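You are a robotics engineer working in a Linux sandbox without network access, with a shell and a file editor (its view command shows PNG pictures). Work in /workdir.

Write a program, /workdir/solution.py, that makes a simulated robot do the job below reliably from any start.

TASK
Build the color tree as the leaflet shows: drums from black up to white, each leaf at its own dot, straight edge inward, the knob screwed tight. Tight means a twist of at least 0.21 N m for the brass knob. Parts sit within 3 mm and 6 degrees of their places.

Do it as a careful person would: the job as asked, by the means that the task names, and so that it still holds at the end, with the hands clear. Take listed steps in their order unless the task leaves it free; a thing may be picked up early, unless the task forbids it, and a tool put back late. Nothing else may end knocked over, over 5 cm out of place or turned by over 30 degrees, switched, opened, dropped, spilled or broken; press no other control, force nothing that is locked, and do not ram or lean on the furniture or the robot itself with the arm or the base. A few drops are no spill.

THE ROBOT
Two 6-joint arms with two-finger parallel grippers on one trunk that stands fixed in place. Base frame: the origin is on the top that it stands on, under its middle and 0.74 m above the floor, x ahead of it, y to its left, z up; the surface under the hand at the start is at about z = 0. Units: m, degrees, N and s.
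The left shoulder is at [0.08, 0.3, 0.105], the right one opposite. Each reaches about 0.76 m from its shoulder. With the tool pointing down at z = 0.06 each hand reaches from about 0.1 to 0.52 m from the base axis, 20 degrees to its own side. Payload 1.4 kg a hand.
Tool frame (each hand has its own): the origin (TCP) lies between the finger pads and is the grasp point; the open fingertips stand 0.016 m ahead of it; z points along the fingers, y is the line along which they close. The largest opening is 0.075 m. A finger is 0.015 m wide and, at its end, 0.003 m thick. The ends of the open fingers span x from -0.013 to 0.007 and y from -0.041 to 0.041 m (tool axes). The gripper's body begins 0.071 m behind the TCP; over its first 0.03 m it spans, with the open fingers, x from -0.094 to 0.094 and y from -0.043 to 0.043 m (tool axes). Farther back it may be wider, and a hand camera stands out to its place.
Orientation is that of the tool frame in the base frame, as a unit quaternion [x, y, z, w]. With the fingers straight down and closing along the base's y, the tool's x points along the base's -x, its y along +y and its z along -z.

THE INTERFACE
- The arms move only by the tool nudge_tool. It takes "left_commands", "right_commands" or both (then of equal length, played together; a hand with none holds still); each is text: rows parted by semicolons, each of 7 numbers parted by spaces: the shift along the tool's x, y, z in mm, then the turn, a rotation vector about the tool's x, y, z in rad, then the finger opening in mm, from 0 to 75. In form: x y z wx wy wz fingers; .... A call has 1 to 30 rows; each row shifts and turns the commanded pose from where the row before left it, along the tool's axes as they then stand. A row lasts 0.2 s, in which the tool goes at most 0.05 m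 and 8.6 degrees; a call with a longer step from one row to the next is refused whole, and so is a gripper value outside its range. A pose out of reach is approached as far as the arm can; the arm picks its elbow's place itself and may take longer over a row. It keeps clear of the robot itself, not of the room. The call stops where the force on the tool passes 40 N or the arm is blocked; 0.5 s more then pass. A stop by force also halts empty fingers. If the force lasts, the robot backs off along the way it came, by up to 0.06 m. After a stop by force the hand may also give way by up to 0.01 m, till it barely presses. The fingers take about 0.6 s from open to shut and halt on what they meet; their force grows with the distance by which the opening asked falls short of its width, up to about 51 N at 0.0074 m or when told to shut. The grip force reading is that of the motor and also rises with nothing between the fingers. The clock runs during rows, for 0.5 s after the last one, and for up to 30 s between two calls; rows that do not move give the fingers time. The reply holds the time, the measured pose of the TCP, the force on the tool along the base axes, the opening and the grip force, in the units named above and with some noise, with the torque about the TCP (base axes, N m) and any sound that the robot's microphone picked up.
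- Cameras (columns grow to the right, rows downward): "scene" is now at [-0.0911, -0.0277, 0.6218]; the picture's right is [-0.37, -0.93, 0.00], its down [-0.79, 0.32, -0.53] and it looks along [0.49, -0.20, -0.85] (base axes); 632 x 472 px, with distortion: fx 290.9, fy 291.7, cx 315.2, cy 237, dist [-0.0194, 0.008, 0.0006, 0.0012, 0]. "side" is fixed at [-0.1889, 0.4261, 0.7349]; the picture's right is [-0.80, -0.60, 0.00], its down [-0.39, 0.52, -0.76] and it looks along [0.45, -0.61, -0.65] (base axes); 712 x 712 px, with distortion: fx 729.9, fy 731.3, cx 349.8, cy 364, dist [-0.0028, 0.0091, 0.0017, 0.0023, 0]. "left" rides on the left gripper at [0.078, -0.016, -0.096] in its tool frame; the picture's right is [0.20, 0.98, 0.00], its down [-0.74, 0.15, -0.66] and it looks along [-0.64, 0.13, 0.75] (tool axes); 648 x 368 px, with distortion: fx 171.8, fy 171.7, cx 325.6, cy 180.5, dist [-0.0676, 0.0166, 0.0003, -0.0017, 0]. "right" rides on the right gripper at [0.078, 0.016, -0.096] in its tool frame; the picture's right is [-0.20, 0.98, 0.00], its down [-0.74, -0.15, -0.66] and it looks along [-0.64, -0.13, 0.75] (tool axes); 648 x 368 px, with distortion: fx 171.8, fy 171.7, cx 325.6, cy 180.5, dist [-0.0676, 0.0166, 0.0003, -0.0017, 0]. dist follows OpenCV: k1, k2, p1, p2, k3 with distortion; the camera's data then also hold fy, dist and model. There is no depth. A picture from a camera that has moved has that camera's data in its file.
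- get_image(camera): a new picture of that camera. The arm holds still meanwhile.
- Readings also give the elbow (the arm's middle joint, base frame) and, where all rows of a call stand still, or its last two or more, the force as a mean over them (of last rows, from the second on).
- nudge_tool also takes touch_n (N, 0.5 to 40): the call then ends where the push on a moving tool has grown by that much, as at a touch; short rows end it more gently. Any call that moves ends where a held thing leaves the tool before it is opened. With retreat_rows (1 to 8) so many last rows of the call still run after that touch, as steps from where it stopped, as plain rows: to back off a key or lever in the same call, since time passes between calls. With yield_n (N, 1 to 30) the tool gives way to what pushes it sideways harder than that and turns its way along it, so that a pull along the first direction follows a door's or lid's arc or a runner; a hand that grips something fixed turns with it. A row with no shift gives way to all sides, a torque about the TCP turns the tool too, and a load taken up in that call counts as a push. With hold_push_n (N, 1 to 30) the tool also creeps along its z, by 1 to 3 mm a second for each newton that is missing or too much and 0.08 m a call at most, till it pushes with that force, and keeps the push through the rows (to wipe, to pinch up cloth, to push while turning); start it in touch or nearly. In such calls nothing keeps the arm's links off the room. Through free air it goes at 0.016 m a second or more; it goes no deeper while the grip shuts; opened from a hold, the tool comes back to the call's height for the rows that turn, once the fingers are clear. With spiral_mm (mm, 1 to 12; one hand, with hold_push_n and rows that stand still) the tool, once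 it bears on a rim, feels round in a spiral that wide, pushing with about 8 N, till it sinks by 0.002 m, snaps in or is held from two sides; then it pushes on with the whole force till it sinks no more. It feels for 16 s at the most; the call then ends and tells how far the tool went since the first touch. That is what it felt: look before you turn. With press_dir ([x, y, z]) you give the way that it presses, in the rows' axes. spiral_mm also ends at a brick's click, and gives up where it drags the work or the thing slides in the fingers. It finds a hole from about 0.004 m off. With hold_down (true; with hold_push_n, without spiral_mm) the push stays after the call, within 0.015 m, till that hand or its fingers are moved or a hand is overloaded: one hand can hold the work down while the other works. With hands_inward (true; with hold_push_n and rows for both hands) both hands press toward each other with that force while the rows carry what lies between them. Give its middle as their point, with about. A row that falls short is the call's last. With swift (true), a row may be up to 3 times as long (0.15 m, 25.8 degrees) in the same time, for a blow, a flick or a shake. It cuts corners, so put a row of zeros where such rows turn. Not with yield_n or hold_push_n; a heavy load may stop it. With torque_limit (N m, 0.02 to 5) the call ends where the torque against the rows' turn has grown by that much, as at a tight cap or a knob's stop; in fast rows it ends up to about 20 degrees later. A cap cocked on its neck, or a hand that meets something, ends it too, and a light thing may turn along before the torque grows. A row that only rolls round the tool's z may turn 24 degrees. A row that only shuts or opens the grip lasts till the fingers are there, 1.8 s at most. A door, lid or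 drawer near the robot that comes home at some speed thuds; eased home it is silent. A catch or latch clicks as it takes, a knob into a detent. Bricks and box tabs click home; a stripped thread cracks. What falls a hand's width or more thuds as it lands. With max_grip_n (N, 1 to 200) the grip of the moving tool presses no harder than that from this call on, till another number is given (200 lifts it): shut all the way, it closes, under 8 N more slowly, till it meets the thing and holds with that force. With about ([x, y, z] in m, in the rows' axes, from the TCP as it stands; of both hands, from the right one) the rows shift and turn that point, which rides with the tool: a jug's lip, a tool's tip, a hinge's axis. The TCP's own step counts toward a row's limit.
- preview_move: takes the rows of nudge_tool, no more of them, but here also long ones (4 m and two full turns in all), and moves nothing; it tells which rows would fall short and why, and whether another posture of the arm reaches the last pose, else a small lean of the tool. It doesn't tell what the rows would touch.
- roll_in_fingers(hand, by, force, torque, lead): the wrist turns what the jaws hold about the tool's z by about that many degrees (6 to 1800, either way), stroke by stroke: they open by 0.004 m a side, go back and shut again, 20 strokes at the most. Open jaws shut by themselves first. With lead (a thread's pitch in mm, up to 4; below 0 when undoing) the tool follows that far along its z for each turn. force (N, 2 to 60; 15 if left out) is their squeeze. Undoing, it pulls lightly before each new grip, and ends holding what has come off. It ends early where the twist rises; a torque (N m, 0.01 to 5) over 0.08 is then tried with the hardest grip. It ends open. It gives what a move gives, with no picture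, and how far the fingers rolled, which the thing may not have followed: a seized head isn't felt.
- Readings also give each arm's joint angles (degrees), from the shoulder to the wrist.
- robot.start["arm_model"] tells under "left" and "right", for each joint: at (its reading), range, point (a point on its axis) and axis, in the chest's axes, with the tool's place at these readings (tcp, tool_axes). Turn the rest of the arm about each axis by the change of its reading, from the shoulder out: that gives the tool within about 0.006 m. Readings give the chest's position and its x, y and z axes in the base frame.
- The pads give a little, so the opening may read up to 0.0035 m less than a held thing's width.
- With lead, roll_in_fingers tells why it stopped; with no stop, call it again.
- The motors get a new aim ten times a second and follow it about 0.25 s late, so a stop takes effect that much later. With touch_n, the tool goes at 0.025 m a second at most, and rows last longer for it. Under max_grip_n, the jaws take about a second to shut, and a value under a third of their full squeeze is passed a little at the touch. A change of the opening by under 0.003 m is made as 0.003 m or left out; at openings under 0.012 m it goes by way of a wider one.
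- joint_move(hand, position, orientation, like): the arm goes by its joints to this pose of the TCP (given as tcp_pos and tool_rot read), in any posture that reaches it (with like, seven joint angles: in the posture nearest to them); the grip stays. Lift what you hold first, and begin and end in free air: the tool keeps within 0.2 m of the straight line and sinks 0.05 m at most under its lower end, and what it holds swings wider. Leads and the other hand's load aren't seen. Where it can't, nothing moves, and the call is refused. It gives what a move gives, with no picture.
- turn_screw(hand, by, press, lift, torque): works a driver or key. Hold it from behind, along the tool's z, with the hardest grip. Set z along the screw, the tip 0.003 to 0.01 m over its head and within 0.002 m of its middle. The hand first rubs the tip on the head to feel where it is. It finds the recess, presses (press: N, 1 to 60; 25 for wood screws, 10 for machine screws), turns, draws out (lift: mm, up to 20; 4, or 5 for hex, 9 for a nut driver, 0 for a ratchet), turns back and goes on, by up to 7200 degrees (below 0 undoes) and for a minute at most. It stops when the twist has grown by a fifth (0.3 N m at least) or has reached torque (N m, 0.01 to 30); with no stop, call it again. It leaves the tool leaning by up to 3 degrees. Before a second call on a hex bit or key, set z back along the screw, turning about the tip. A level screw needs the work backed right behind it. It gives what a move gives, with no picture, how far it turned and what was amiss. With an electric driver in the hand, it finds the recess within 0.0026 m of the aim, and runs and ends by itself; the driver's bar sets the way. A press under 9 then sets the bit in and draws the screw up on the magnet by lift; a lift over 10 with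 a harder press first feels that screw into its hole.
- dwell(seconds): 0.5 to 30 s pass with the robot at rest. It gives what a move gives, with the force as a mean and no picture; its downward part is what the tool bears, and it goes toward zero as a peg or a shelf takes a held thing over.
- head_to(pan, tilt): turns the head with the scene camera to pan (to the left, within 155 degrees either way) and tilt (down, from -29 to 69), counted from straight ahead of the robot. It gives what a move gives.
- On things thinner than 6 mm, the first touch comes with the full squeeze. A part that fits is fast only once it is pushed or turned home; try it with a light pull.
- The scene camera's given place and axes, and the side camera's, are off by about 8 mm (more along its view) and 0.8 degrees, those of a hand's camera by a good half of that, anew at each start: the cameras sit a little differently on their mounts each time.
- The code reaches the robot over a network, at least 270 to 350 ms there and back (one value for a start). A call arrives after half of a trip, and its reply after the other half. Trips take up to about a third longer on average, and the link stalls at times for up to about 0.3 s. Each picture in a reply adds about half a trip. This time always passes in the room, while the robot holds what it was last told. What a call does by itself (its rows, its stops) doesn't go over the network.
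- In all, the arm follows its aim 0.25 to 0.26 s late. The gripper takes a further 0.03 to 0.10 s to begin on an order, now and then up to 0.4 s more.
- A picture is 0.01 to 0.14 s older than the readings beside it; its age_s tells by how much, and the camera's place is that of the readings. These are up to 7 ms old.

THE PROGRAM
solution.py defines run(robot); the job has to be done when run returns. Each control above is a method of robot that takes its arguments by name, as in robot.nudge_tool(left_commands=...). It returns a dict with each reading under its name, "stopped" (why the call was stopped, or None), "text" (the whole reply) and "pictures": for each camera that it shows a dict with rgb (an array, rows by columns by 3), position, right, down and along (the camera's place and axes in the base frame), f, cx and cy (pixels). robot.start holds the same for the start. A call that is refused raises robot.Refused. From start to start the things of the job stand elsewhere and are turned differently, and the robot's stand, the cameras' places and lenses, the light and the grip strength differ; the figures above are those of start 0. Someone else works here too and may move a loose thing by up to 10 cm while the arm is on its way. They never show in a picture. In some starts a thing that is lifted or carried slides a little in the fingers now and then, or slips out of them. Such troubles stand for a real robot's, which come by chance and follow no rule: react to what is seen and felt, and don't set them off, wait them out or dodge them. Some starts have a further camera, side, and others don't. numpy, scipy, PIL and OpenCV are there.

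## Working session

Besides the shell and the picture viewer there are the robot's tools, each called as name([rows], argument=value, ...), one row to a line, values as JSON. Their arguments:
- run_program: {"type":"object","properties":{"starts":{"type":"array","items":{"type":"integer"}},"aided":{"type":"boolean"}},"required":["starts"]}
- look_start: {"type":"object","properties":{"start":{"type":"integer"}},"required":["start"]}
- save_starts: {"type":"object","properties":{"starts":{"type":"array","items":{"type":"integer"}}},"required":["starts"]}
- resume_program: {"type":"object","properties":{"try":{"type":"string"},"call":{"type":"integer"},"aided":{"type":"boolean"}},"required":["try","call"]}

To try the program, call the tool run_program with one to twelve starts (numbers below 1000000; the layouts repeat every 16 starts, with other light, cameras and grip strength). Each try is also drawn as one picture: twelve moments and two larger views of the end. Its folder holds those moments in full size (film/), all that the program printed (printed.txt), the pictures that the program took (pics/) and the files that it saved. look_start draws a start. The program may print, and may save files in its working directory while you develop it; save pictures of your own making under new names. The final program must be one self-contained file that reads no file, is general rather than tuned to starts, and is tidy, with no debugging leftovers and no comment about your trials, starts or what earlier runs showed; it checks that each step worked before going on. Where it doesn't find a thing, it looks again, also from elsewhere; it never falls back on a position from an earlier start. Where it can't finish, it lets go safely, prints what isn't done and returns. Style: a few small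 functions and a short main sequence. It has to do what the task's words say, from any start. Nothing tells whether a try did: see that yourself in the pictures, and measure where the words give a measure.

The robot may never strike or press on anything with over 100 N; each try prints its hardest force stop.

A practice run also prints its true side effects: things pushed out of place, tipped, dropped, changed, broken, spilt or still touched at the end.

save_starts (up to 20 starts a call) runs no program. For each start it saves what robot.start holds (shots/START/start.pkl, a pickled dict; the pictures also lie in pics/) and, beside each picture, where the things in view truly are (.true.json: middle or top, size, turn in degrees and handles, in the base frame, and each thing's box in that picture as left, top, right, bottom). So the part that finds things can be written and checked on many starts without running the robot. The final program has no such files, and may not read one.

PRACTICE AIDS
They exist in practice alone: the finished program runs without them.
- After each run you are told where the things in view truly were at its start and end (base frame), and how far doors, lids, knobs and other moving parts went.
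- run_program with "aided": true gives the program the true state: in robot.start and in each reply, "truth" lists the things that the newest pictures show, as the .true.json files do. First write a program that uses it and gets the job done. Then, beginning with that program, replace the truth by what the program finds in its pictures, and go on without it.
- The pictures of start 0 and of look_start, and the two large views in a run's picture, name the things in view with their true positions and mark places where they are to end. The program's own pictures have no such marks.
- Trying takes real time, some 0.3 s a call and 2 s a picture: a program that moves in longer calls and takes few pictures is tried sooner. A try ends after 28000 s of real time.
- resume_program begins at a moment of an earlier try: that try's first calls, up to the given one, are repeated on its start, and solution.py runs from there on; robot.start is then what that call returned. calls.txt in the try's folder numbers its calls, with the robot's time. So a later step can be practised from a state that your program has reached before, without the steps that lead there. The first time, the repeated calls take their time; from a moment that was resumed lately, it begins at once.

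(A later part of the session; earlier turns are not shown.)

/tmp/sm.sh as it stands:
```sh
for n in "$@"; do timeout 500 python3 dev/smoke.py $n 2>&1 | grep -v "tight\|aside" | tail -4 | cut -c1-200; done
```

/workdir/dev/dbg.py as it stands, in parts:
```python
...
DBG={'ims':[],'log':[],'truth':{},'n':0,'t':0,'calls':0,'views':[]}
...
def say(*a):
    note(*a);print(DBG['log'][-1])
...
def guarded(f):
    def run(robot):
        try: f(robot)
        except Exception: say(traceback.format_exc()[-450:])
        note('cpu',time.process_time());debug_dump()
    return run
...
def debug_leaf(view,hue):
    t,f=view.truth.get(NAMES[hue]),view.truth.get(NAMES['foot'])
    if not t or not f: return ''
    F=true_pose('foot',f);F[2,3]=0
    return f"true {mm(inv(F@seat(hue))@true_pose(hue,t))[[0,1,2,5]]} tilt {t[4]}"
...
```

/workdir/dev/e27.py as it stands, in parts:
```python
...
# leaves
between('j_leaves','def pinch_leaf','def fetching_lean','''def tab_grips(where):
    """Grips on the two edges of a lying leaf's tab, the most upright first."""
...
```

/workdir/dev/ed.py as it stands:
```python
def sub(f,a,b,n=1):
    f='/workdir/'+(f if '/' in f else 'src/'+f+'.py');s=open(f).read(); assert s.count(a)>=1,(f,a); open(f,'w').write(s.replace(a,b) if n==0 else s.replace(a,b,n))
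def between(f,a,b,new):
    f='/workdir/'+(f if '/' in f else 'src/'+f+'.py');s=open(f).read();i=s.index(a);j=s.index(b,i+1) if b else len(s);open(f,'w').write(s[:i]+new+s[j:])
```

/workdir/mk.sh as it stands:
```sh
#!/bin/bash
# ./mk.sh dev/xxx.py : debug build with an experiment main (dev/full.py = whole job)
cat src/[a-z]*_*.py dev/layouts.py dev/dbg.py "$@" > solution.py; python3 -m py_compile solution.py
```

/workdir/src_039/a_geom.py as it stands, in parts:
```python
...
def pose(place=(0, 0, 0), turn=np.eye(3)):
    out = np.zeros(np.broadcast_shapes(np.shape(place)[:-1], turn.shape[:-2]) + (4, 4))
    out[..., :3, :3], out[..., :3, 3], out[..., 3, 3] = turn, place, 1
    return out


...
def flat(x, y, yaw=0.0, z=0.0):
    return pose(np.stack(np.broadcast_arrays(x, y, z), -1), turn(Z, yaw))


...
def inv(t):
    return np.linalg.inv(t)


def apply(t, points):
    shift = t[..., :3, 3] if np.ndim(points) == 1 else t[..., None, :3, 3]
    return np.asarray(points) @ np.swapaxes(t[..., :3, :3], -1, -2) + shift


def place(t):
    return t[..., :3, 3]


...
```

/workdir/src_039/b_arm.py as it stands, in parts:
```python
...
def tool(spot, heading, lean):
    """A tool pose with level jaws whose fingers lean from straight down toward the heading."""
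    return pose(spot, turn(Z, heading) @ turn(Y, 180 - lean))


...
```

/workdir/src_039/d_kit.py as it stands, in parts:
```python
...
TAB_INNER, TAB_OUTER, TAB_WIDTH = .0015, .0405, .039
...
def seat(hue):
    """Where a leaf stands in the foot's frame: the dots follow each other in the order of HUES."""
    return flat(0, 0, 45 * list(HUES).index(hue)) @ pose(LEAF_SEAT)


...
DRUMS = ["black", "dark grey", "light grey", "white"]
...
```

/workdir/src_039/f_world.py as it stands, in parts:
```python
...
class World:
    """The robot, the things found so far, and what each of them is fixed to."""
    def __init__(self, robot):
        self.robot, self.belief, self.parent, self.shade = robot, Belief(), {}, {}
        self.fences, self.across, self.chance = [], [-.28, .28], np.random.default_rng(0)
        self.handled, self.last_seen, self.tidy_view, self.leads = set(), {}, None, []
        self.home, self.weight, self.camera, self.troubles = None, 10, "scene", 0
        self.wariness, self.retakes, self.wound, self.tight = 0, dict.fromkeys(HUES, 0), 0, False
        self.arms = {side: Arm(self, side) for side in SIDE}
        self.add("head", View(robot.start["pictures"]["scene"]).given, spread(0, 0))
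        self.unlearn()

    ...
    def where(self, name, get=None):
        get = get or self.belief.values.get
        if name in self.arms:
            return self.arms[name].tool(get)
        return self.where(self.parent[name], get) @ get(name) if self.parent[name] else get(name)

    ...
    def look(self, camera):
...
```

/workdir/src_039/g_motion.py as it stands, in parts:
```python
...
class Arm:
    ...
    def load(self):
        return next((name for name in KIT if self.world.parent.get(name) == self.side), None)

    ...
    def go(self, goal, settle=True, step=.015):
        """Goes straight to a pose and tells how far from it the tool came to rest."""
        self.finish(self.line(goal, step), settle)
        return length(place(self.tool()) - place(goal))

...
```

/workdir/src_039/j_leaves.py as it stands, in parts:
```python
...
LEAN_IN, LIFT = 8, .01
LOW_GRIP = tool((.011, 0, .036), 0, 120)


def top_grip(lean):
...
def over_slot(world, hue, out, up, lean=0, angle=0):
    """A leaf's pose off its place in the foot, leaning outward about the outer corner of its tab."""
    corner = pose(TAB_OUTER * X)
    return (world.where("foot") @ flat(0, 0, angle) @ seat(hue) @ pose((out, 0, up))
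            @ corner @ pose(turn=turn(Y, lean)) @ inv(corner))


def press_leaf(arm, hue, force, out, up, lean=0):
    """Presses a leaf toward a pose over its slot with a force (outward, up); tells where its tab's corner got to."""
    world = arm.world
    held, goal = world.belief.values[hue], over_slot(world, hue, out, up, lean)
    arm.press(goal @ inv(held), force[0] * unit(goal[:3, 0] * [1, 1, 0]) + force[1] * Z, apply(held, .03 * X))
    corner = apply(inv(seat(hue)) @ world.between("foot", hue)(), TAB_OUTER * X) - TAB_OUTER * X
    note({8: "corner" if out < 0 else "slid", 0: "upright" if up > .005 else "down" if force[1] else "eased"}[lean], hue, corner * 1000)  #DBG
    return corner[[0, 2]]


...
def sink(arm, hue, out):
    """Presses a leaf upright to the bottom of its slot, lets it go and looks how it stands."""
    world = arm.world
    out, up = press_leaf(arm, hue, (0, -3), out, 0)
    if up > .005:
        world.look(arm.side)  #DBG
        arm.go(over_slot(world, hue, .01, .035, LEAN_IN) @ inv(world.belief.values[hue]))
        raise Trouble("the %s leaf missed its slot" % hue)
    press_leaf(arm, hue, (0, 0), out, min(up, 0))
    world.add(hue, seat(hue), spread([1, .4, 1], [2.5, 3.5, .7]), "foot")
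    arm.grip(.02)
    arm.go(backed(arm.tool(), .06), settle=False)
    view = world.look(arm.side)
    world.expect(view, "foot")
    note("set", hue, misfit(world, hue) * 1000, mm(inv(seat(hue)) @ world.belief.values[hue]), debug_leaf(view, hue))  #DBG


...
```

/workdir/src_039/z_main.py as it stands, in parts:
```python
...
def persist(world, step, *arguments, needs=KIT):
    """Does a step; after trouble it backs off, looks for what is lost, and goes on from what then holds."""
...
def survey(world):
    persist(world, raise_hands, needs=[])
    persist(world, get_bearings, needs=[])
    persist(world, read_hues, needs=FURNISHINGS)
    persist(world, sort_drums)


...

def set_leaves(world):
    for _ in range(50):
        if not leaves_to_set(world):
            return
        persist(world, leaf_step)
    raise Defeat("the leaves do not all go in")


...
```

```bash
cd /workdir/dev && python3 - <<'E'
from ed import *
sub('j_leaves','''LOW_GRIP = tool((.011, 0, .036), 0, 120)
''','''LOW_GRIP = tool((.011, 0, .036), 0, 120)
SLOT_GUESSES = place(flat([0, 2.5, 5, 0, 0, -3, 3, 3], [0, 0, 0, 2.5, -2.5, 0, 2.5, -2.5])) / 1000
''')
sub('j_leaves','''    """A leaf's pose off its place in the foot, leaning outward about the outer corner of its tab."""
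    corner = pose(TAB_OUTER * X)
    return (world.where("foot") @ flat(0, 0, angle) @ seat(hue) @ pose((out, 0, up))
''','''    """A leaf's pose off its slot, leaning outward about its tab's outer corner; each miss moves the aim a little."""
    corner, guess = pose(TAB_OUTER * X), SLOT_GUESSES[world.misses % len(SLOT_GUESSES)]
    return (world.where("foot") @ flat(0, 0, angle) @ seat(hue) @ pose(guess + (out, 0, up))
''')
sub('j_leaves','''apply(inv(seat(hue)) @ world.between("foot", hue)(), TAB_OUTER * X)''','''apply(inv(over_slot(world, hue, 0, 0)) @ world.where(hue), TAB_OUTER * X)''')
sub('j_leaves','''        world.look(arm.side)  #DBG
        arm.go(over_slot(world, hue, .01, .035, LEAN_IN)''','''        say("miss", hue, world.misses, debug_leaf(world.look(arm.side), hue))  #DBG
        world.misses += 1
        arm.go(over_slot(world, hue, .01, .035, LEAN_IN)''')
sub('j_leaves','''    press_leaf(arm, hue, (0, 0), out, min(up, 0))
''','''    press_leaf(arm, hue, (0, 0), out, min(up, 0))
    world.misses = 0
''')
sub('f_world','''self.camera, self.troubles = None, 10, "scene", 0''','''self.camera, self.troubles, self.misses = None, 10, "scene", 0, 0''')
sub('z_main','''def set_leaves(world):
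''','''def set_leaves(world):
    world.home = place(world.where("foot"))
''')
E
cat > bias.py <<'E'
_over=over_slot;BIAS={};_insert=insert;LIST=[(-6,0),(0,4),(6,0),(0,-4),(-4,-3),(-9,0)]
def over_slot(world,hue,*a,**k): 
    T=_over(world,hue,*a,**k)
    return pose((world.where('foot')@seat(hue))[:3,:3]@BIAS.get(hue,np.zeros(3)))@T
class Enough(Exception): pass
def insert(arm,hue):
    w=arm.world
    if hue not in BIAS:
        BIAS[hue]=np.r_[LIST[(len(BIAS)+w.first)%6],0]/1000;say('BIAS',hue,BIAS[hue]*1000)
    _insert(arm,hue);say('IN',hue,debug_leaf(w.look('scene'),hue));BIAS[hue]=np.zeros(3)
    if len(BIAS)==3: raise Enough
def run(robot):
    world=World(robot);world.first=int(os.getcwd()[-1]) if os.getcwd()[-1].isdigit() else int(abs(robot.start['left_tcp_pos'][0])*1e4)
    survey(world)
    for drum in DRUMS: persist(world,stack,drum)
    try: set_leaves(world)
    except Enough: pass
run=guarded(run)
E
cd ..; sed -i "s/world.first=int(os.getcwd().*/world.first=3*(layout_of(robot.start)%2)/" dev/bias.py; bash /tmp/sm.sh 2 && ./mk.sh dev/bias.py
```

```text
The colour tree is built.
layout 2 robot time 1720 cpu 53
```

```bash
cd /workdir && ls | head -80 && cat dev/bias.py | head -80
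```

```text
__pycache__
dev
fin.sh
mk.sh
pics
runs
shots
solution.py
solution_033.py
solution_039.py
src
src_019
src_023
src_025
src_026
src_030
src_032
src_033
src_038
src_039
start0
tr.py
v
def over_slot(world,hue,*a,**k): 
    T=_over(world,hue,*a,**k)
    return pose((world.where('foot')@seat(hue))[:3,:3]@BIAS.get(hue,np.zeros(3)))@T
class Enough(Exception): pass
def insert(arm,hue):
    w=arm.world
    if hue not in BIAS:
        BIAS[hue]=np.r_[LIST[(len(BIAS)+w.first)%6],0]/1000;say('BIAS',hue,BIAS[hue]*1000)
    _insert(arm,hue);say('IN',hue,debug_leaf(w.look('scene'),hue));BIAS[hue]=np.zeros(3)
    if len(BIAS)==3: raise Enough
def run(robot):
    world=World(robot);world.first=3*(layout_of(robot.start)%2)
    survey(world)
    for drum in DRUMS: persist(world,stack,drum)
    try: set_leaves(world)
    except Enough: pass
run=guarded(run)
```

```bash
cd /workdir && diff -r src_039 src | head -150; wc -l src/*
```

```text
diff -r src_039/f_world.py src/f_world.py
16c16
<         self.home, self.weight, self.camera, self.troubles = None, 10, "scene", 0
---
>         self.home, self.weight, self.camera, self.troubles, self.misses = None, 10, "scene", 0, 0
diff -r src_039/j_leaves.py src/j_leaves.py
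4a5
> SLOT_GUESSES = place(flat([0, 2.5, 5, 0, 0, -3, 3, 3], [0, 0, 0, 2.5, -2.5, 0, 2.5, -2.5])) / 1000
52,54c53,55
<     """A leaf's pose off its place in the foot, leaning outward about the outer corner of its tab."""
<     corner = pose(TAB_OUTER * X)
<     return (world.where("foot") @ flat(0, 0, angle) @ seat(hue) @ pose((out, 0, up))
---
>     """A leaf's pose off its slot, leaning outward about its tab's outer corner; each miss moves the aim a little."""
>     corner, guess = pose(TAB_OUTER * X), SLOT_GUESSES[world.misses % len(SLOT_GUESSES)]
>     return (world.where("foot") @ flat(0, 0, angle) @ seat(hue) @ pose(guess + (out, 0, up))
63c64
<     corner = apply(inv(seat(hue)) @ world.between("foot", hue)(), TAB_OUTER * X) - TAB_OUTER * X
---
>     corner = apply(inv(over_slot(world, hue, 0, 0)) @ world.where(hue), TAB_OUTER * X) - TAB_OUTER * X
91c92,93
<         world.look(arm.side)  #DBG
---
>         say("miss", hue, world.misses, debug_leaf(world.look(arm.side), hue))  #DBG
>         world.misses += 1
94a97
>     world.misses = 0
diff -r src_039/z_main.py src/z_main.py
74a75
>     world.home = place(world.where("foot"))
   134 src/a_geom.py
    93 src/b_arm.py
   183 src/c_view.py
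   184 src/d_kit.py
    57 src/e_belief.py
   163 src/f_world.py
   280 src/g_motion.py
   211 src/h1_find.py
   118 src/h2_look.py
   121 src/h3_hand.py
   316 src/i_rounds.py
   249 src/j_leaves.py
   114 src/z_main.py
  2223 total
```

```bash
cd /workdir && tail -25 solution.py | cut -c1-160; cat src/j_leaves.py; cat src/z_main.py
```

```text
    for k in range(3):
        arm.grip(0);ms=[]
        for a in range(3,25,3):
            arm.play(arm.straining(grip(np.array([heading-a]*2)),-1.5*Z,PINCH));ms.append(float(arm.moment[2]))
            if ms[-1]>.45+.1*k: break
        arm.go(grip(heading-a+2),settle=False);arm.grip(KNOB_OPENING);arm.go(grip(heading))
        say('probe',ms,*tr())
_over=over_slot;BIAS={};_insert=insert;LIST=[(-6,0),(0,4),(6,0),(0,-4),(-4,-3),(-9,0)]
def over_slot(world,hue,*a,**k): 
    T=_over(world,hue,*a,**k)
    return pose((world.where('foot')@seat(hue))[:3,:3]@BIAS.get(hue,np.zeros(3)))@T
class Enough(Exception): pass
def insert(arm,hue):
    w=arm.world
    if hue not in BIAS:
        BIAS[hue]=np.r_[LIST[(len(BIAS)+w.first)%6],0]/1000;say('BIAS',hue,BIAS[hue]*1000)
    _insert(arm,hue);say('IN',hue,debug_leaf(w.look('scene'),hue));BIAS[hue]=np.zeros(3)
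    if len(BIAS)==3: raise Enough
def run(robot):
    world=World(robot);world.first=3*(layout_of(robot.start)%2)
    survey(world)
    for drum in DRUMS: persist(world,stack,drum)
    try: set_leaves(world)
    except Enough: pass
run=guarded(run)
# ---------------------------------------------------------------- the leaves

LEAN_IN, LIFT = 8, .01
LOW_GRIP = tool((.011, 0, .036), 0, 120)
SLOT_GUESSES = place(flat([0, 2.5, 5, 0, 0, -3, 3, 3], [0, 0, 0, 2.5, -2.5, 0, 2.5, -2.5])) / 1000


def top_grip(lean):
    return tool((.016, 0, .118), 0, lean)


def outer_grip(hue):
    """The grip on a leaf's stepped side, with no corner so deep in the jaws that it blocks them."""
    grip = tool((.052, 0, .073), 180, 52)
    return backed(grip, max(0, -apply(inv(grip), KIT[hue].corners)[:, 2].min() - .046))


def opposite_grip(grip):
    """A grip at a leaf's other end, which leaves its stepped side free."""
    return top_grip(42) if place(grip)[2] < LEAF_HEIGHT / 2 else LOW_GRIP


def edge_grips(hue, where):
    """Grips on the two edges of a lying leaf, at its tab or its top row, as (liking, grip, width, middle)."""
    lying, top = pose(turn=turn(X, 90 * np.sign(where[2, 1]))), KIT[hue].widths[-1]
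    ends = (TAB_WIDTH, (CHIP_WIDTH, 0, .003)), (top, (top / 2, 0, LEAF_HEIGHT - .008))
    for (width, middle), lean, heading in itertools.product(ends, range(-20, 31, 10), (90, -90)):
        if width < .065:
            grip = inv(lying) @ tool(apply(lying, middle), heading, lean) @ pose((.0015, 0, -.0145))
            yield -abs(lean + 5) / 250 - 10 * width, grip, width, middle


def fetching_lean(arm, hue):
    """The lean at which an arm can draw a leaf out of its holder, or None."""
    for lean in (42, 50, 58, 65, 35):
        grip = arm.world.where(hue) @ top_grip(lean)
        if arm.ease(np.array([grip, raised(grip, .035), backed(grip, .06)]), 0, [hue]).min() > .1:
            return lean


def take_leaf(arm, hue, local):
    """Draws a leaf out of the slot in which it stands."""
    arm.other.rest()
    arm.opening = Leaf.opening
    arm.travel(arm.world.where(hue) @ local @ pose((.02, 0, -.065)))
    close_in(arm, hue, local, (.035, 0))
    arm.take_hold(hue, Leaf.span)
    arm.go(raised(arm.tool(), .035), settle=False, step=.008)
    arm.go(pose(.02 * Z - .05 * unit(arm.tool()[:3, 2] * [1, 1, 0])) @ arm.tool(), settle=False)


def over_slot(world, hue, out, up, lean=0, angle=0):
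    """A leaf's pose off its slot, leaning outward about its tab's outer corner; each miss moves the aim a little."""
    corner, guess = pose(TAB_OUTER * X), SLOT_GUESSES[world.misses % len(SLOT_GUESSES)]
    return (world.where("foot") @ flat(0, 0, angle) @ seat(hue) @ pose(guess + (out, 0, up))
            @ corner @ pose(turn=turn(Y, lean)) @ inv(corner))


def press_leaf(arm, hue, force, out, up, lean=0):
    """Presses a leaf toward a pose over its slot with a force (outward, up); tells where its tab's corner got to."""
    world = arm.world
    held, goal = world.belief.values[hue], over_slot(world, hue, out, up, lean)
    arm.press(goal @ inv(held), force[0] * unit(goal[:3, 0] * [1, 1, 0]) + force[1] * Z, apply(held, .03 * X))
    corner = apply(inv(over_slot(world, hue, 0, 0)) @ world.where(hue), TAB_OUTER * X) - TAB_OUTER * X
    note({8: "corner" if out < 0 else "slid", 0: "upright" if up > .005 else "down" if force[1] else "eased"}[lean], hue, corner * 1000)  #DBG
    return corner[[0, 2]]


def insert(arm, hue):
    """The tab's outer corner goes in first and feels for the slot's end; then the leaf is righted and sunk."""
    world = arm.world
    tool_at = lambda out, up: over_slot(world, hue, out, up, LEAN_IN) @ inv(world.belief.values[hue])
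    arm.other.rest()
    arm.travel(tool_at(.035, .045))
    resight(arm, hue)
    for out, up in ((.01, .028), (-.002, .020), (-.002, .020)):
        view = world.look(arm.side)
        world.expect(view, "foot")
        world.sight(view, hue)
        arm.go(tool_at(out, up))
    press_leaf(arm, hue, (0, -.5), -.002, .011, LEAN_IN)
    out = np.clip(press_leaf(arm, hue, (.4, -1.2), .001, .011, LEAN_IN)[0] - .001, -.002, .003)
    press_leaf(arm, hue, (0, -2), out, .011)
    sink(arm, hue, out)


def sink(arm, hue, out):
    """Presses a leaf upright to the bottom of its slot, lets it go and looks how it stands."""
    world = arm.world
    out, up = press_leaf(arm, hue, (0, -3), out, 0)
    if up > .005:
        say("miss", hue, world.misses, debug_leaf(world.look(arm.side), hue))  #DBG
        world.misses += 1
        arm.go(over_slot(world, hue, .01, .035, LEAN_IN) @ inv(world.belief.values[hue]))
        raise Trouble("the %s leaf missed its slot" % hue)
    press_leaf(arm, hue, (0, 0), out, min(up, 0))
    world.misses = 0
    world.add(hue, seat(hue), spread([1, .4, 1], [2.5, 3.5, .7]), "foot")
    arm.grip(.02)
    arm.go(backed(arm.tool(), .06), settle=False)
    view = world.look(arm.side)
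    world.expect(view, "foot")
    note("set", hue, misfit(world, hue) * 1000, mm(inv(seat(hue)) @ world.belief.values[hue]), debug_leaf(view, hue))  #DBG


def straighten(arm, hue):
    """Takes hold of a leaf that leans in its slot and stands it upright."""
    say("retake", hue, misfit(arm.world, hue) * 1000)  #DBG
    arm.world.retakes[hue] += 1
    arm.other.rest()
    arm.opening = .02
    arm.travel(backed(over_slot(arm.world, hue, 0, 0) @ outer_grip(hue), .06))
    close_in(arm, hue, outer_grip(hue), (.035, 0))
    arm.take_hold(hue, Leaf.span)
    sink(arm, hue, 0)


def gets_directly(arm, hue):
    """Whether an arm can get a leaf by its stepped side with no more than one handover."""
    world, holder = arm.world, holder_of(arm.world, hue)
    if holder:
        by_stepped_side = apply(inv(world.belief.values[hue]), -.1 * Z)[0] > .05
        return (holder is arm) == by_stepped_side
    return world.parent[hue] == "foot" or fetching_lean(arm.other, hue)


def plant(world, hue, setter):
    """Brings a leaf into its slot; the arm that sets it has to hold it by its stepped side."""
    if world.parent[hue] == "foot":
        return straighten(setter, hue)
    if not holder_of(world, hue):
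        arm = setter.other if fetching_lean(setter.other, hue) else setter
        take_leaf(arm, hue, top_grip(fetching_lean(arm, hue)))
    if not gets_directly(setter, hue):
        return relay(holder_of(world, hue), hue)
    if not setter.load:
        hand_over(setter.other, hue, outer_grip(hue))
    insert(setter, hue)


def misfit(world, hue):
    """How far the middle of a leaf in the foot leans outward or sideways; the drums keep it from leaning in."""
    middle = KIT[hue].corners.max(0) / 2
    out, side, _ = apply(inv(seat(hue)) @ world.belief.values[hue], middle) - middle
    return np.hypot(max(out, 0), side)


def leaves_to_set(world):
    """The leaves that are not yet in the foot or lean in it, in the leaflet's steps; one in a hand comes first."""
    due = lambda hue: world.parent[hue] != "foot" or misfit(world, hue) > .0022 and world.retakes[hue] < 2
    steps = [[hue for hue in HUES if holder_of(world, hue)]] + [list(filter(due, step)) for step in LEAF_STEPS]
    return [step for step in steps if step]


# ---------------------------------------------------------------- turning the foot, so that a slot faces an arm

def setting_ease(arm, hue, angles):
    """How easily an arm sets a leaf once the foot is turned by each of the angles."""
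    world, grip = arm.world, outer_grip(hue)
    seated = over_slot(world, hue, 0, 0, 0, angles) @ grip
    leaning = [over_slot(world, hue, out, up, LEAN_IN, angles) @ grip for out, up in ((.035, .045), (0, .013))]
    stages = seated, backed(seated, .06), *leaning
    return np.min([arm.ease(poses, .02, [hue, *world.on("foot")], NO_BALLS) for poses in stages], 0)


def next_leaf(world):
    """The leaf to set next, the arm to set it, and the turn of the foot after which the most leaves can follow."""
    angles, steps, options = np.arange(-180, 180, 4), leaves_to_set(world), {}
    for hue in itertools.chain(*steps):
        eases = {arm: setting_ease(arm, hue, angles) for arm in world.arms.values()}
        eases = {arm: np.where(angles, np.minimum(np.roll(ease, 2), np.roll(ease, -2)).clip(None, ease), ease)
                 for arm, ease in eases.items()}
        direct = {arm: ease for arm, ease in eases.items() if gets_directly(arm, hue)}
        options[hue] = {arm: ease for arm, ease in direct.items() if ease.max() > .3} or direct and eases
    score, going = -np.abs(angles) / 300, True
    best = {hue: np.max([*eases.values(), angles * 0], 0) for hue, eases in options.items()}
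    for step in steps:
        score = score + going * sum((best[hue] > .15) * (1 + .3 * best[hue]) for hue in step)
        going = going & np.all([best[hue] > .15 for hue in step], 0)
    index = np.argmax(score + 99 * ((angles == 0) & (score > 1)))
    hue = max(steps[0], key=lambda hue: best[hue][index])
    if best[hue][index] <= .15:
        raise Trouble("no arm can set the %s leaf" % hue)
    return hue, max(options[hue], key=lambda arm: options[hue][arm][index]), angles[index]


def free_leaf(world, hue):
    """Turns the foot, whose leaves are in the way of the hands, and takes a leaf out of its holder."""
    turn_foot(world, 60)
    for arm in world.arms.values():
        if fetching_lean(arm, hue):
            return take_leaf(arm, hue, top_grip(fetching_lean(arm, hue)))
    raise Trouble("no arm reaches the %s leaf" % hue)


def rod_grip(spot, heading, lean):
    return backed(tool(spot + Z * (ROD_TOP - .011), heading, lean), .01)


def bear_foot(arm, path):
    """Moves with the foot in the fingers; where it gets out of them, it has to be looked for."""
    if not arm.finish(path, True, trust=0) or arm.width < .004:
        arm.world.forget("foot")
        raise Trouble("the rod slipped out of the fingers")


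def lift_foot(arm, heading, lean):
    """Takes the rod by its tip and pulls the harder, the less the foot has risen."""
    world = arm.world
    grip = lambda: rod_grip(place(world.where("foot")), heading, lean)
    arm.other.rest()
    arm.opening = .03
    arm.travel(raised(grip(), .03))
    world.expect(world.look(arm.side), "foot")
    arm.go(grip())
    arm.reach(grip())
    arm.grip(0)
    if not .004 < arm.width < .011:
        raise Trouble("the fingers missed the rod")
    for _ in range(4):
        bear_foot(arm, arm.pressing(raised(grip(), LIFT), world.weight * Z, .01 * Z))
        lacking = LIFT - place(arm.tool())[2] + place(grip())[2]
        note("lift", world.weight, (place(arm.tool()) - place(grip())) * 1000)  #DBG
        if abs(lacking) < .003:
            break
        world.weight = min(world.weight + 300 * lacking, 20)


def turn_foot(world, angle):
    """Lifts the foot a little and turns it by the angle, or by a part of it."""
    arm, lean, heading, angle = plan_stroke(world, lambda *way: rod_grip(place(world.where("foot")), *way), angle)
    note("stroke", arm.side, lean, heading, angle, mm(world.where("foot")))  #DBG
    lift_foot(arm, heading, lean)
    shares = np.linspace(0, 1, int(abs(angle) / 4) + 6)
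    spots = place(blend(world.where("foot"), pose(world.home), shares)) + LIFT * Z
    bear_foot(arm, arm.straining(rod_grip(spots, heading + angle * shares, lean), world.weight * Z, .01 * Z))
    arm.press(rod_grip(world.home, heading + angle, lean), 0 * Z)
    spot = apply(arm.tool(), .01 * Z) * [1, 1, 0]
    world.belief.values["foot"] = flat(*spot[:2], yaw(world.where("foot")) + angle)
    world.belief.loosen("foot", spread([4, 4, 0], [0, 0, 6]))
    for part in world.on("foot"):
        world.belief.loosen(part, spread([.3, .3, 0], [1.5, .5, 0]))
    arm.grip(.03)
    arm.go(raised(arm.tool(), .03), settle=False)
    view = world.look(arm.side)
    world.expect(view, "foot")
    note("turned", angle, world.weight, (place(world.where("foot")) - world.home) * 1000, yaw(world.where("foot")), view.truth.get("color tree foot"))  #DBG


# ---------------------------------------------------------------- the job

FURNISHINGS = ["foot", "leaflet", *HOLDERS]


def back_off(world):
    """Opens each empty hand and draws it back from whatever it is near; a load is lifted off what it touches."""
    for arm in sorted(world.arms.values(), key=lambda arm: bool(arm.load)):
        with contextlib.suppress(Trouble):
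            if arm.load:
                balls = carried(arm.load, world.where(arm.load))
                if (distance(balls[:, :3], world.solids([arm.load])) < balls[:, 3]).any():
                    arm.go(raised(arm.tool(), .035), settle=False)
            elif arm.clearance(arm.angles) < .015:
                arm.grip(max(arm.opening, min(arm.width + .015, .075)))
                arm.go(backed(arm.tool(), .05), settle=False)


def persist(world, step, *arguments, needs=KIT):
    """Does a step; after trouble it backs off, looks for what is lost, and goes on from what then holds."""
    world.wariness = world.troubles = 0
    while True:
        try:
            search(world, needs, views_nearest_first(world))
            return step(world, *arguments)
        except (Trouble, world.robot.Refused) as trouble:
            note("TROUBLE", str(trouble)[:90])  #DBG
            print("Trouble:", trouble)
            back_off(world)
            world.troubles += 1
            if world.troubles >= 8:
                raise Defeat(trouble)


def raise_hands(world):
    for arm in world.arms.values():
        arm.go(tool(place(arm.tool()) * [1, 1, 0] + .24 * Z, arm.facing(place(arm.tool())), 35), False, .03)


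def get_bearings(world):
    """Finds the things and learns the robot's errors, from scratch."""
    world.unlearn()
    name_leaves(world, np.eye(len(HUES)))
    search(world, FURNISHINGS, scene_views(world))
    for arm in world.arms.values():
        calibrate(world, arm)


def survey(world):
    persist(world, raise_hands, needs=[])
    persist(world, get_bearings, needs=[])
    persist(world, read_hues, needs=FURNISHINGS)
    persist(world, sort_drums)


def leaf_step(world):
    """Sets the next leaf, or turns the foot toward where it can be set; a fallen leaf is picked up first."""
    for hue in HUES:
        if not world.parent[hue]:
            gather(world, hue)
        if holder_of(world, hue) and holder_of(world, hue).holds_edges():
            relay(holder_of(world, hue), hue)
    due = leaves_to_set(world)[0]
    if not any(gets_directly(arm, hue) for arm in world.arms.values() for hue in due):
        return free_leaf(world, due[0])
    hue, setter, angle = next_leaf(world)
    note("next", hue, setter.side, angle)  #DBG
    if angle:
        turn_foot(world, angle)
    else:
        plant(world, hue, setter)


def set_leaves(world):
    world.home = place(world.where("foot"))
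    for _ in range(50):
        if not leaves_to_set(world):
            return
        persist(world, leaf_step)
    raise Defeat("the leaves do not all go in")


def clear_hands(world):
    for arm in world.arms.values():
        if arm.load:
            set_down(arm)
    for arm in world.arms.values():
        arm.rest()


def report(world):
    undone = ["the %s is not in its place" % title(name) for name in [*STACK, *HUES]
              if world.parent.get(name) != "foot" or name in HUES and misfit(world, name) > .003]
    undone += [] if world.tight else ["the knob is not tight"]
    print("Not done: " + "; ".join(undone) if undone else "The colour tree is built.")


def run(robot):
    world = World(robot)
    try:
        survey(world)
        note("surveyed", debug_survey(world))  #DBG
        for drum in DRUMS:
            persist(world, stack, drum)
        set_leaves(world)
        persist(world, stack, "disc")
        persist(world, stack, "knob")
        persist(world, tighten)
    except Defeat as defeat:
        print("Giving up:", defeat)
    with contextlib.suppress(Defeat):
        persist(world, clear_hands, needs=[])
    debug_end(world)  #DBG
    report(world)
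```

```bash
cd /workdir && ./mk.sh dev/bias.py && grep -c SLOT_GUESSES solution.py && cat mk.sh fin.sh && pgrep -fa python | head
```

```text
2
#!/bin/bash
# ./mk.sh dev/xxx.py : debug build with an experiment main (dev/full.py = whole job)
cat src/[a-z]*_*.py dev/layouts.py dev/dbg.py "$@" > solution.py; python3 -m py_compile solution.py
#!/bin/bash
# ./fin.sh [out] : the clean, self-contained program
cat src/[a-z]*_*.py | grep -v '#DBG' > ${1:-solution.py}; python3 -m py_compile ${1:-solution.py}
```

run_program(starts=[146,149,143,152], aided=true)

```text
start 146: the program ran to its end; ended at 0 s after 0 calls; force stops 0; side effects: none; picture: runs/041_start146/film.png
truly, at the start (base frame, m): color tree foot middle [0.401, -0.156, 0.087], turned 179.0 degrees; black drum middle [0.2, -0.158, 0.016], turned -107.0 degrees; dark grey drum middle [0.168, 0.097, 0.014], turned 144.0 degrees; light grey drum middle [0.24, -0.275, 0.016], turned -3.0 degrees; white drum middle [0.2, -0.039, 0.015], turned -178.0 degrees; green hue leaf middle [0.401, 0.142, 0.075], turned 8.0 degrees; red hue leaf middle [0.408, 0.096, 0.076], turned 8.0 degrees; purple hue leaf middle [0.414, 0.051, 0.076], turned 8.0 degrees; yellow hue leaf middle [0.421, 0.005, 0.075], turned 8.0 degrees; blue hue leaf middle [0.378, -0.362, 0.076], turned -2.0 degrees; pink hue leaf middle [0.376, -0.408, 0.075], turned -2.0 degrees; orange hue leaf middle [0.374, -0.454, 0.075], turned -2.0 degrees; teal hue leaf middle [0.361, -0.499, 0.075], turned -2.0 degrees; top disc middle [0.177, 0.209, 0.007], turned 155.0 degrees; brass knob middle [0.219, -0.423, 0.009], turned -82.0 degrees; leaf holder middle [0.39, 0.071, 0.012], turned -82.0 degrees
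truly, at the end (base frame, m): color tree foot middle [0.401, -0.156, 0.087], turned 179.0 degrees; black drum middle [0.2, -0.158, 0.016], turned -107.0 degrees; dark grey drum middle [0.168, 0.097, 0.014], turned 144.0 degrees; light grey drum middle [0.24, -0.275, 0.016], turned -3.0 degrees; white drum middle [0.2, -0.039, 0.015], turned -178.0 degrees; green hue leaf middle [0.401, 0.142, 0.075], turned 8.0 degrees; red hue leaf middle [0.408, 0.096, 0.076], turned 8.0 degrees; purple hue leaf middle [0.414, 0.051, 0.076], turned 8.0 degrees; yellow hue leaf middle [0.421, 0.005, 0.075], turned 8.0 degrees; blue hue leaf middle [0.378, -0.362, 0.076], turned -2.0 degrees; pink hue leaf middle [0.376, -0.408, 0.075], turned -2.0 degrees; orange hue leaf middle [0.374, -0.454, 0.075], turned -2.0 degrees; teal hue leaf middle [0.361, -0.499, 0.075], turned -2.0 degrees; top disc middle [0.177, 0.209, 0.007], turned 155.0 degrees; brass knob middle [0.219, -0.423, 0.009], turned -82.0 degrees; leaf holder middle [0.39, 0.071, 0.012], turned -82.0 degrees
[0s c0] Traceback (most recent call last):
  File "solution.py", line 2299, in run
    try: f(robot)
         ~^^^^^^^
  File "solution.py", line 2349, in run
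    world=World(robot);world.first=3*(layout_of(robot.start)%2)
                                      ~~~~~~~~~~~~~~~~~~~~~~^~
TypeError: unsupported operand type(s) for %: 'dict' and 'int'

start 149: the program ran to its end; ended at 0 s after 0 calls; force stops 0; side effects: none; picture: runs/041_start149/film.png
truly, at the start (base frame, m): color tree foot middle [0.412, -0.213, 0.087], turned 6.0 degrees; black drum middle [0.252, -0.422, 0.016], turned 137.0 degrees; dark grey drum middle [0.101, -0.044, 0.014], turned 120.0 degrees; light grey drum middle [0.185, -0.45, 0.016], turned 172.0 degrees; white drum middle [0.227, -0.179, 0.015], turned 14.0 degrees; green hue leaf middle [0.448, 0.109, 0.075], turned -11.0 degrees; red hue leaf middle [0.438, 0.064, 0.076], turned -11.0 degrees; purple hue leaf middle [0.43, 0.018, 0.076], turned -11.0 degrees; yellow hue leaf middle [0.421, -0.027, 0.075], turned -11.0 degrees; blue hue leaf middle [0.399, -0.387, 0.076], turned -7.0 degrees; pink hue leaf middle [0.394, -0.433, 0.075], turned -7.0 degrees; orange hue leaf middle [0.389, -0.479, 0.075], turned -7.0 degrees; teal hue leaf middle [0.373, -0.523, 0.075], turned -7.0 degrees; top disc middle [0.122, -0.181, 0.007], turned -138.0 degrees; brass knob middle [0.116, -0.474, 0.009], turned -137.0 degrees; leaf holder middle [0.413, 0.045, 0.012], turned -101.0 degrees
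truly, at the end (base frame, m): color tree foot middle [0.412, -0.213, 0.087], turned 6.0 degrees; black drum middle [0.252, -0.422, 0.016], turned 137.0 degrees; dark grey drum middle [0.101, -0.044, 0.014], turned 120.0 degrees; light grey drum middle [0.185, -0.45, 0.016], turned 172.0 degrees; white drum middle [0.227, -0.179, 0.015], turned 14.0 degrees; green hue leaf middle [0.448, 0.109, 0.075], turned -11.0 degrees; red hue leaf middle [0.438, 0.064, 0.076], turned -11.0 degrees; purple hue leaf middle [0.43, 0.018, 0.076], turned -11.0 degrees; yellow hue leaf middle [0.421, -0.027, 0.075], turned -11.0 degrees; blue hue leaf middle [0.399, -0.387, 0.076], turned -7.0 degrees; pink hue leaf middle [0.394, -0.433, 0.075], turned -7.0 degrees; orange hue leaf middle [0.389, -0.479, 0.075], turned -7.0 degrees; teal hue leaf middle [0.373, -0.523, 0.075], turned -7.0 degrees; top disc middle [0.122, -0.181, 0.007], turned -138.0 degrees; brass knob middle [0.116, -0.474, 0.009], turned -137.0 degrees; leaf holder middle [0.413, 0.045, 0.012], turned -101.0 degrees
[0s c0] Traceback (most recent call last):
  File "solution.py", line 2299, in run
    try: f(robot)
         ~^^^^^^^
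  File "solution.py", line 2349, in run
    world=World(robot);world.first=3*(layout_of(robot.start)%2)
                                      ~~~~~~~~~~~~~~~~~~~~~~^~
TypeError: unsupported operand type(s) for %: 'dict' and 'int'

start 143: the program ran to its end; ended at 0 s after 0 calls; force stops 0; side effects: none; picture: runs/041_start143/film.png
truly, at the start (base frame, m): color tree foot middle [0.249, -0.181, 0.087], turned -3.0 degrees; black drum middle [-0.049, -0.25, 0.016], turned -38.0 degrees; dark grey drum middle [0.113, 0.046, 0.014], turned -34.0 degrees; light grey drum middle [0.057, -0.464, 0.016], turned 16.0 degrees; white drum middle [0.039, -0.141, 0.015], turned 88.0 degrees; green hue leaf middle [0.336, 0.112, 0.075], turned -3.0 degrees; red hue leaf middle [0.333, 0.067, 0.076], turned -3.0 degrees; purple hue leaf middle [0.331, 0.021, 0.076], turned -3.0 degrees; yellow hue leaf middle [0.33, -0.025, 0.075], turned -3.0 degrees; blue hue leaf middle [0.296, -0.36, 0.076], turned -15.0 degrees; pink hue leaf middle [0.283, -0.405, 0.075], turned -15.0 degrees; orange hue leaf middle [0.271, -0.449, 0.075], turned -15.0 degrees; teal hue leaf middle [0.249, -0.491, 0.075], turned -15.0 degrees; top disc middle [0.073, 0.154, 0.007], turned -32.0 degrees; brass knob middle [-0.014, -0.423, 0.009], turned -84.0 degrees; leaf holder middle [0.257, -0.421, 0.012], turned -105.0 degrees
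truly, at the end (base frame, m): color tree foot middle [0.249, -0.181, 0.087], turned -3.0 degrees; black drum middle [-0.049, -0.25, 0.016], turned -38.0 degrees; dark grey drum middle [0.113, 0.046, 0.014], turned -34.0 degrees; light grey drum middle [0.057, -0.464, 0.016], turned 16.0 degrees; white drum middle [0.039, -0.141, 0.015], turned 88.0 degrees; green hue leaf middle [0.336, 0.112, 0.075], turned -3.0 degrees; red hue leaf middle [0.333, 0.067, 0.076], turned -3.0 degrees; purple hue leaf middle [0.331, 0.021, 0.076], turned -3.0 degrees; yellow hue leaf middle [0.33, -0.025, 0.075], turned -3.0 degrees; blue hue leaf middle [0.296, -0.36, 0.076], turned -15.0 degrees; pink hue leaf middle [0.283, -0.405, 0.075], turned -15.0 degrees; orange hue leaf middle [0.271, -0.449, 0.075], turned -15.0 degrees; teal hue leaf middle [0.249, -0.491, 0.075], turned -15.0 degrees; top disc middle [0.073, 0.154, 0.007], turned -32.0 degrees; brass knob middle [-0.014, -0.423, 0.009], turned -84.0 degrees; leaf holder middle [0.257, -0.421, 0.012], turned -105.0 degrees
[0s c0] Traceback (most recent call last):
  File "solution.py", line 2299, in run
    try: f(robot)
         ~^^^^^^^
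  File "solution.py", line 2349, in run
    world=World(robot);world.first=3*(layout_of(robot.start)%2)
                                      ~~~~~~~~~~~~~~~~~~~~~~^~
TypeError: unsupported operand type(s) for %: 'dict' and 'int'

start 152: the program ran to its end; ended at 0 s after 0 calls; force stops 0; side effects: none; picture: runs/041_start152/film.png
truly, at the start (base frame, m): color tree foot middle [0.253, -0.093, 0.087], turned 5.0 degrees; black drum middle [0.226, -0.294, 0.016], turned -97.0 degrees; dark grey drum middle [0.134, 0.123, 0.014], turned -153.0 degrees; light grey drum middle [0.197, -0.416, 0.016], turned 57.0 degrees; white drum middle [0.175, 0.056, 0.015], turned -156.0 degrees; green hue leaf middle [0.496, 0.23, 0.075], turned -19.0 degrees; red hue leaf middle [0.481, 0.186, 0.076], turned -19.0 degrees; purple hue leaf middle [0.466, 0.143, 0.076], turned -19.0 degrees; yellow hue leaf middle [0.452, 0.099, 0.075], turned -19.0 degrees; blue hue leaf middle [0.447, -0.296, 0.076], turned -18.0 degrees; pink hue leaf middle [0.433, -0.34, 0.075], turned -18.0 degrees; orange hue leaf middle [0.419, -0.384, 0.075], turned -18.0 degrees; teal hue leaf middle [0.395, -0.424, 0.075], turned -18.0 degrees; top disc middle [0.188, 0.318, 0.007], turned -63.0 degrees; brass knob middle [0.229, -0.48, 0.009], turned 23.0 degrees; leaf holder middle [0.454, 0.171, 0.012], turned -109.0 degrees
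truly, at the end (base frame, m): color tree foot middle [0.253, -0.093, 0.087], turned 5.0 degrees; black drum middle [0.226, -0.294, 0.016], turned -97.0 degrees; dark grey drum middle [0.134, 0.123, 0.014], turned -153.0 degrees; light grey drum middle [0.197, -0.416, 0.016], turned 57.0 degrees; white drum middle [0.175, 0.056, 0.015], turned -156.0 degrees; green hue leaf middle [0.496, 0.23, 0.075], turned -19.0 degrees; red hue leaf middle [0.481, 0.186, 0.076], turned -19.0 degrees; purple hue leaf middle [0.466, 0.143, 0.076], turned -19.0 degrees; yellow hue leaf middle [0.452, 0.099, 0.075], turned -19.0 degrees; blue hue leaf middle [0.447, -0.296, 0.076], turned -18.0 degrees; pink hue leaf middle [0.433, -0.34, 0.075], turned -18.0 degrees; orange hue leaf middle [0.419, -0.384, 0.075], turned -18.0 degrees; teal hue leaf middle [0.395, -0.424, 0.075], turned -18.0 degrees; top disc middle [0.188, 0.318, 0.007], turned -63.0 degrees; brass knob middle [0.229, -0.48, 0.009], turned 23.0 degrees; leaf holder middle [0.454, 0.171, 0.012], turned -109.0 degrees
[0s c0] Traceback (most recent call last):
  File "solution.py", line 2299, in run
    try: f(robot)
         ~^^^^^^^
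  File "solution.py", line 2349, in run
    world=World(robot);world.first=3*(layout_of(robot.start)%2)
                                      ~~~~~~~~~~~~~~~~~~~~~~^~
TypeError: unsupported operand type(s) for %: 'dict' and 'int'
```

```bash
cd /workdir && grep -n "def layout_of" -A8 dev/dbg.py dev/layouts.py | cut -c1-200 | head -14; sed -i "s/world.first=3\*(layout_of(robot.start)%2)/world.first=3*int(robot.start['truth'] and [t for t in robot.start['truth'] if 'foot' in t['name']][0]['middle'][0]>.3)/" dev/bias.py; python3 - <<E
import json,glob
f=sorted(glob.glob('shots/0/pics/*.true.json'))[0]
d=json.load(open(f)); print(type(d)); print(str(d)[:400])
E
grep -n "truth" dev/dbg.py | cut -c1-200 | head -8
```

```text
dev/dbg.py:10:def layout_of(start):
dev/dbg.py-11-    f=[t for t in start['truth'] if t['name']=='color tree foot'][0]
dev/dbg.py-12-    return min(LAYOUTS,key=lambda l:length(np.array(l['color tree foot'][:2])-f['centre'][:2]))
dev/dbg.py-13-def seed(world,lay,noise=.006):
dev/dbg.py-14-    rng=np.random.default_rng(1)
dev/dbg.py-15-    for n in NAMES:
dev/dbg.py-16-        if n in HUES: continue
dev/dbg.py-17-        T=true_pose(n,lay[NAMES[n]]);T[2,3]=0;T[:2,3]+=rng.normal(size=2)*noise
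dev/dbg.py-18-        world.add(n,T,spread([9,9,.2],[.1,.1,2 if n=='foot' else 0]))
<class 'dict'>
{'time_s': 0.0, 'things': [{'name': 'color tree foot', 'centre': [0.284, -0.171, 0.087], 'size': [0.196, 0.196, 0.173], 'yaw': 177.0, 'tilt': 0, 'foot_top_z': [0.0, 0.173]}, {'name': 'black drum', 'centre': [0.264, -0.345, 0.016], 'size': [0.038, 0.038, 0.031], 'yaw': 128.0, 'tilt': 0, 'foot_top_z': [0.0, 0.031]}, {'name': 'dark grey drum', 'centre': [0.125, 0.059, 0.014], 'size': [0.038, 0.038, 0
4:DBG={'ims':[],'log':[],'truth':{},'n':0,'t':0,'calls':0,'views':[]}
11:    f=[t for t in start['truth'] if t['name']=='color tree foot'][0]
30:    view.truth={t['name']:[*t['centre'],t['yaw'],t['tilt']] for t in reply.get('truth') or []}
31:    DBG['truth'].update(view.truth)
33:    DBG['views'].append(dict(n=view.n,camera=view.camera,picture=pic,truth=view.truth,values=dict(world.belief.values),parent=dict(world.parent),
39:    t=getattr(view,'truth',{}).get(NAMES.get(name));extra=''
41:        T=true_pose(name,t);e=mm(inv(T)@view.pose@fit.seen);extra=f' vs truth {(place(view.pose@fit.seen)-place(T))*1000} {e[3:] if name in HUES or name=="foot" else ""} tilt {t[4]}'
83:    t,f=view.truth.get(NAMES[hue]),view.truth.get(NAMES['foot'])
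```

```bash
cd /workdir && sed -i "s/world.first=3\*int(robot.start.*>.3)/world.first=3*int(layout_of(robot.start)['color tree foot'][0]>.3)/" dev/bias.py && grep -n "world.first" dev/bias.py | cut -c1-200 && ./mk.sh dev/bias.py && cat /tmp/sm.sh | head -20
```

```text
13:    world=World(robot);world.first=3*int(layout_of(robot.start)['color tree foot'][0]>.3)
for n in "$@"; do timeout 500 python3 dev/smoke.py $n 2>&1 | grep -v "tight\|aside" | tail -4 | cut -c1-200; done
```

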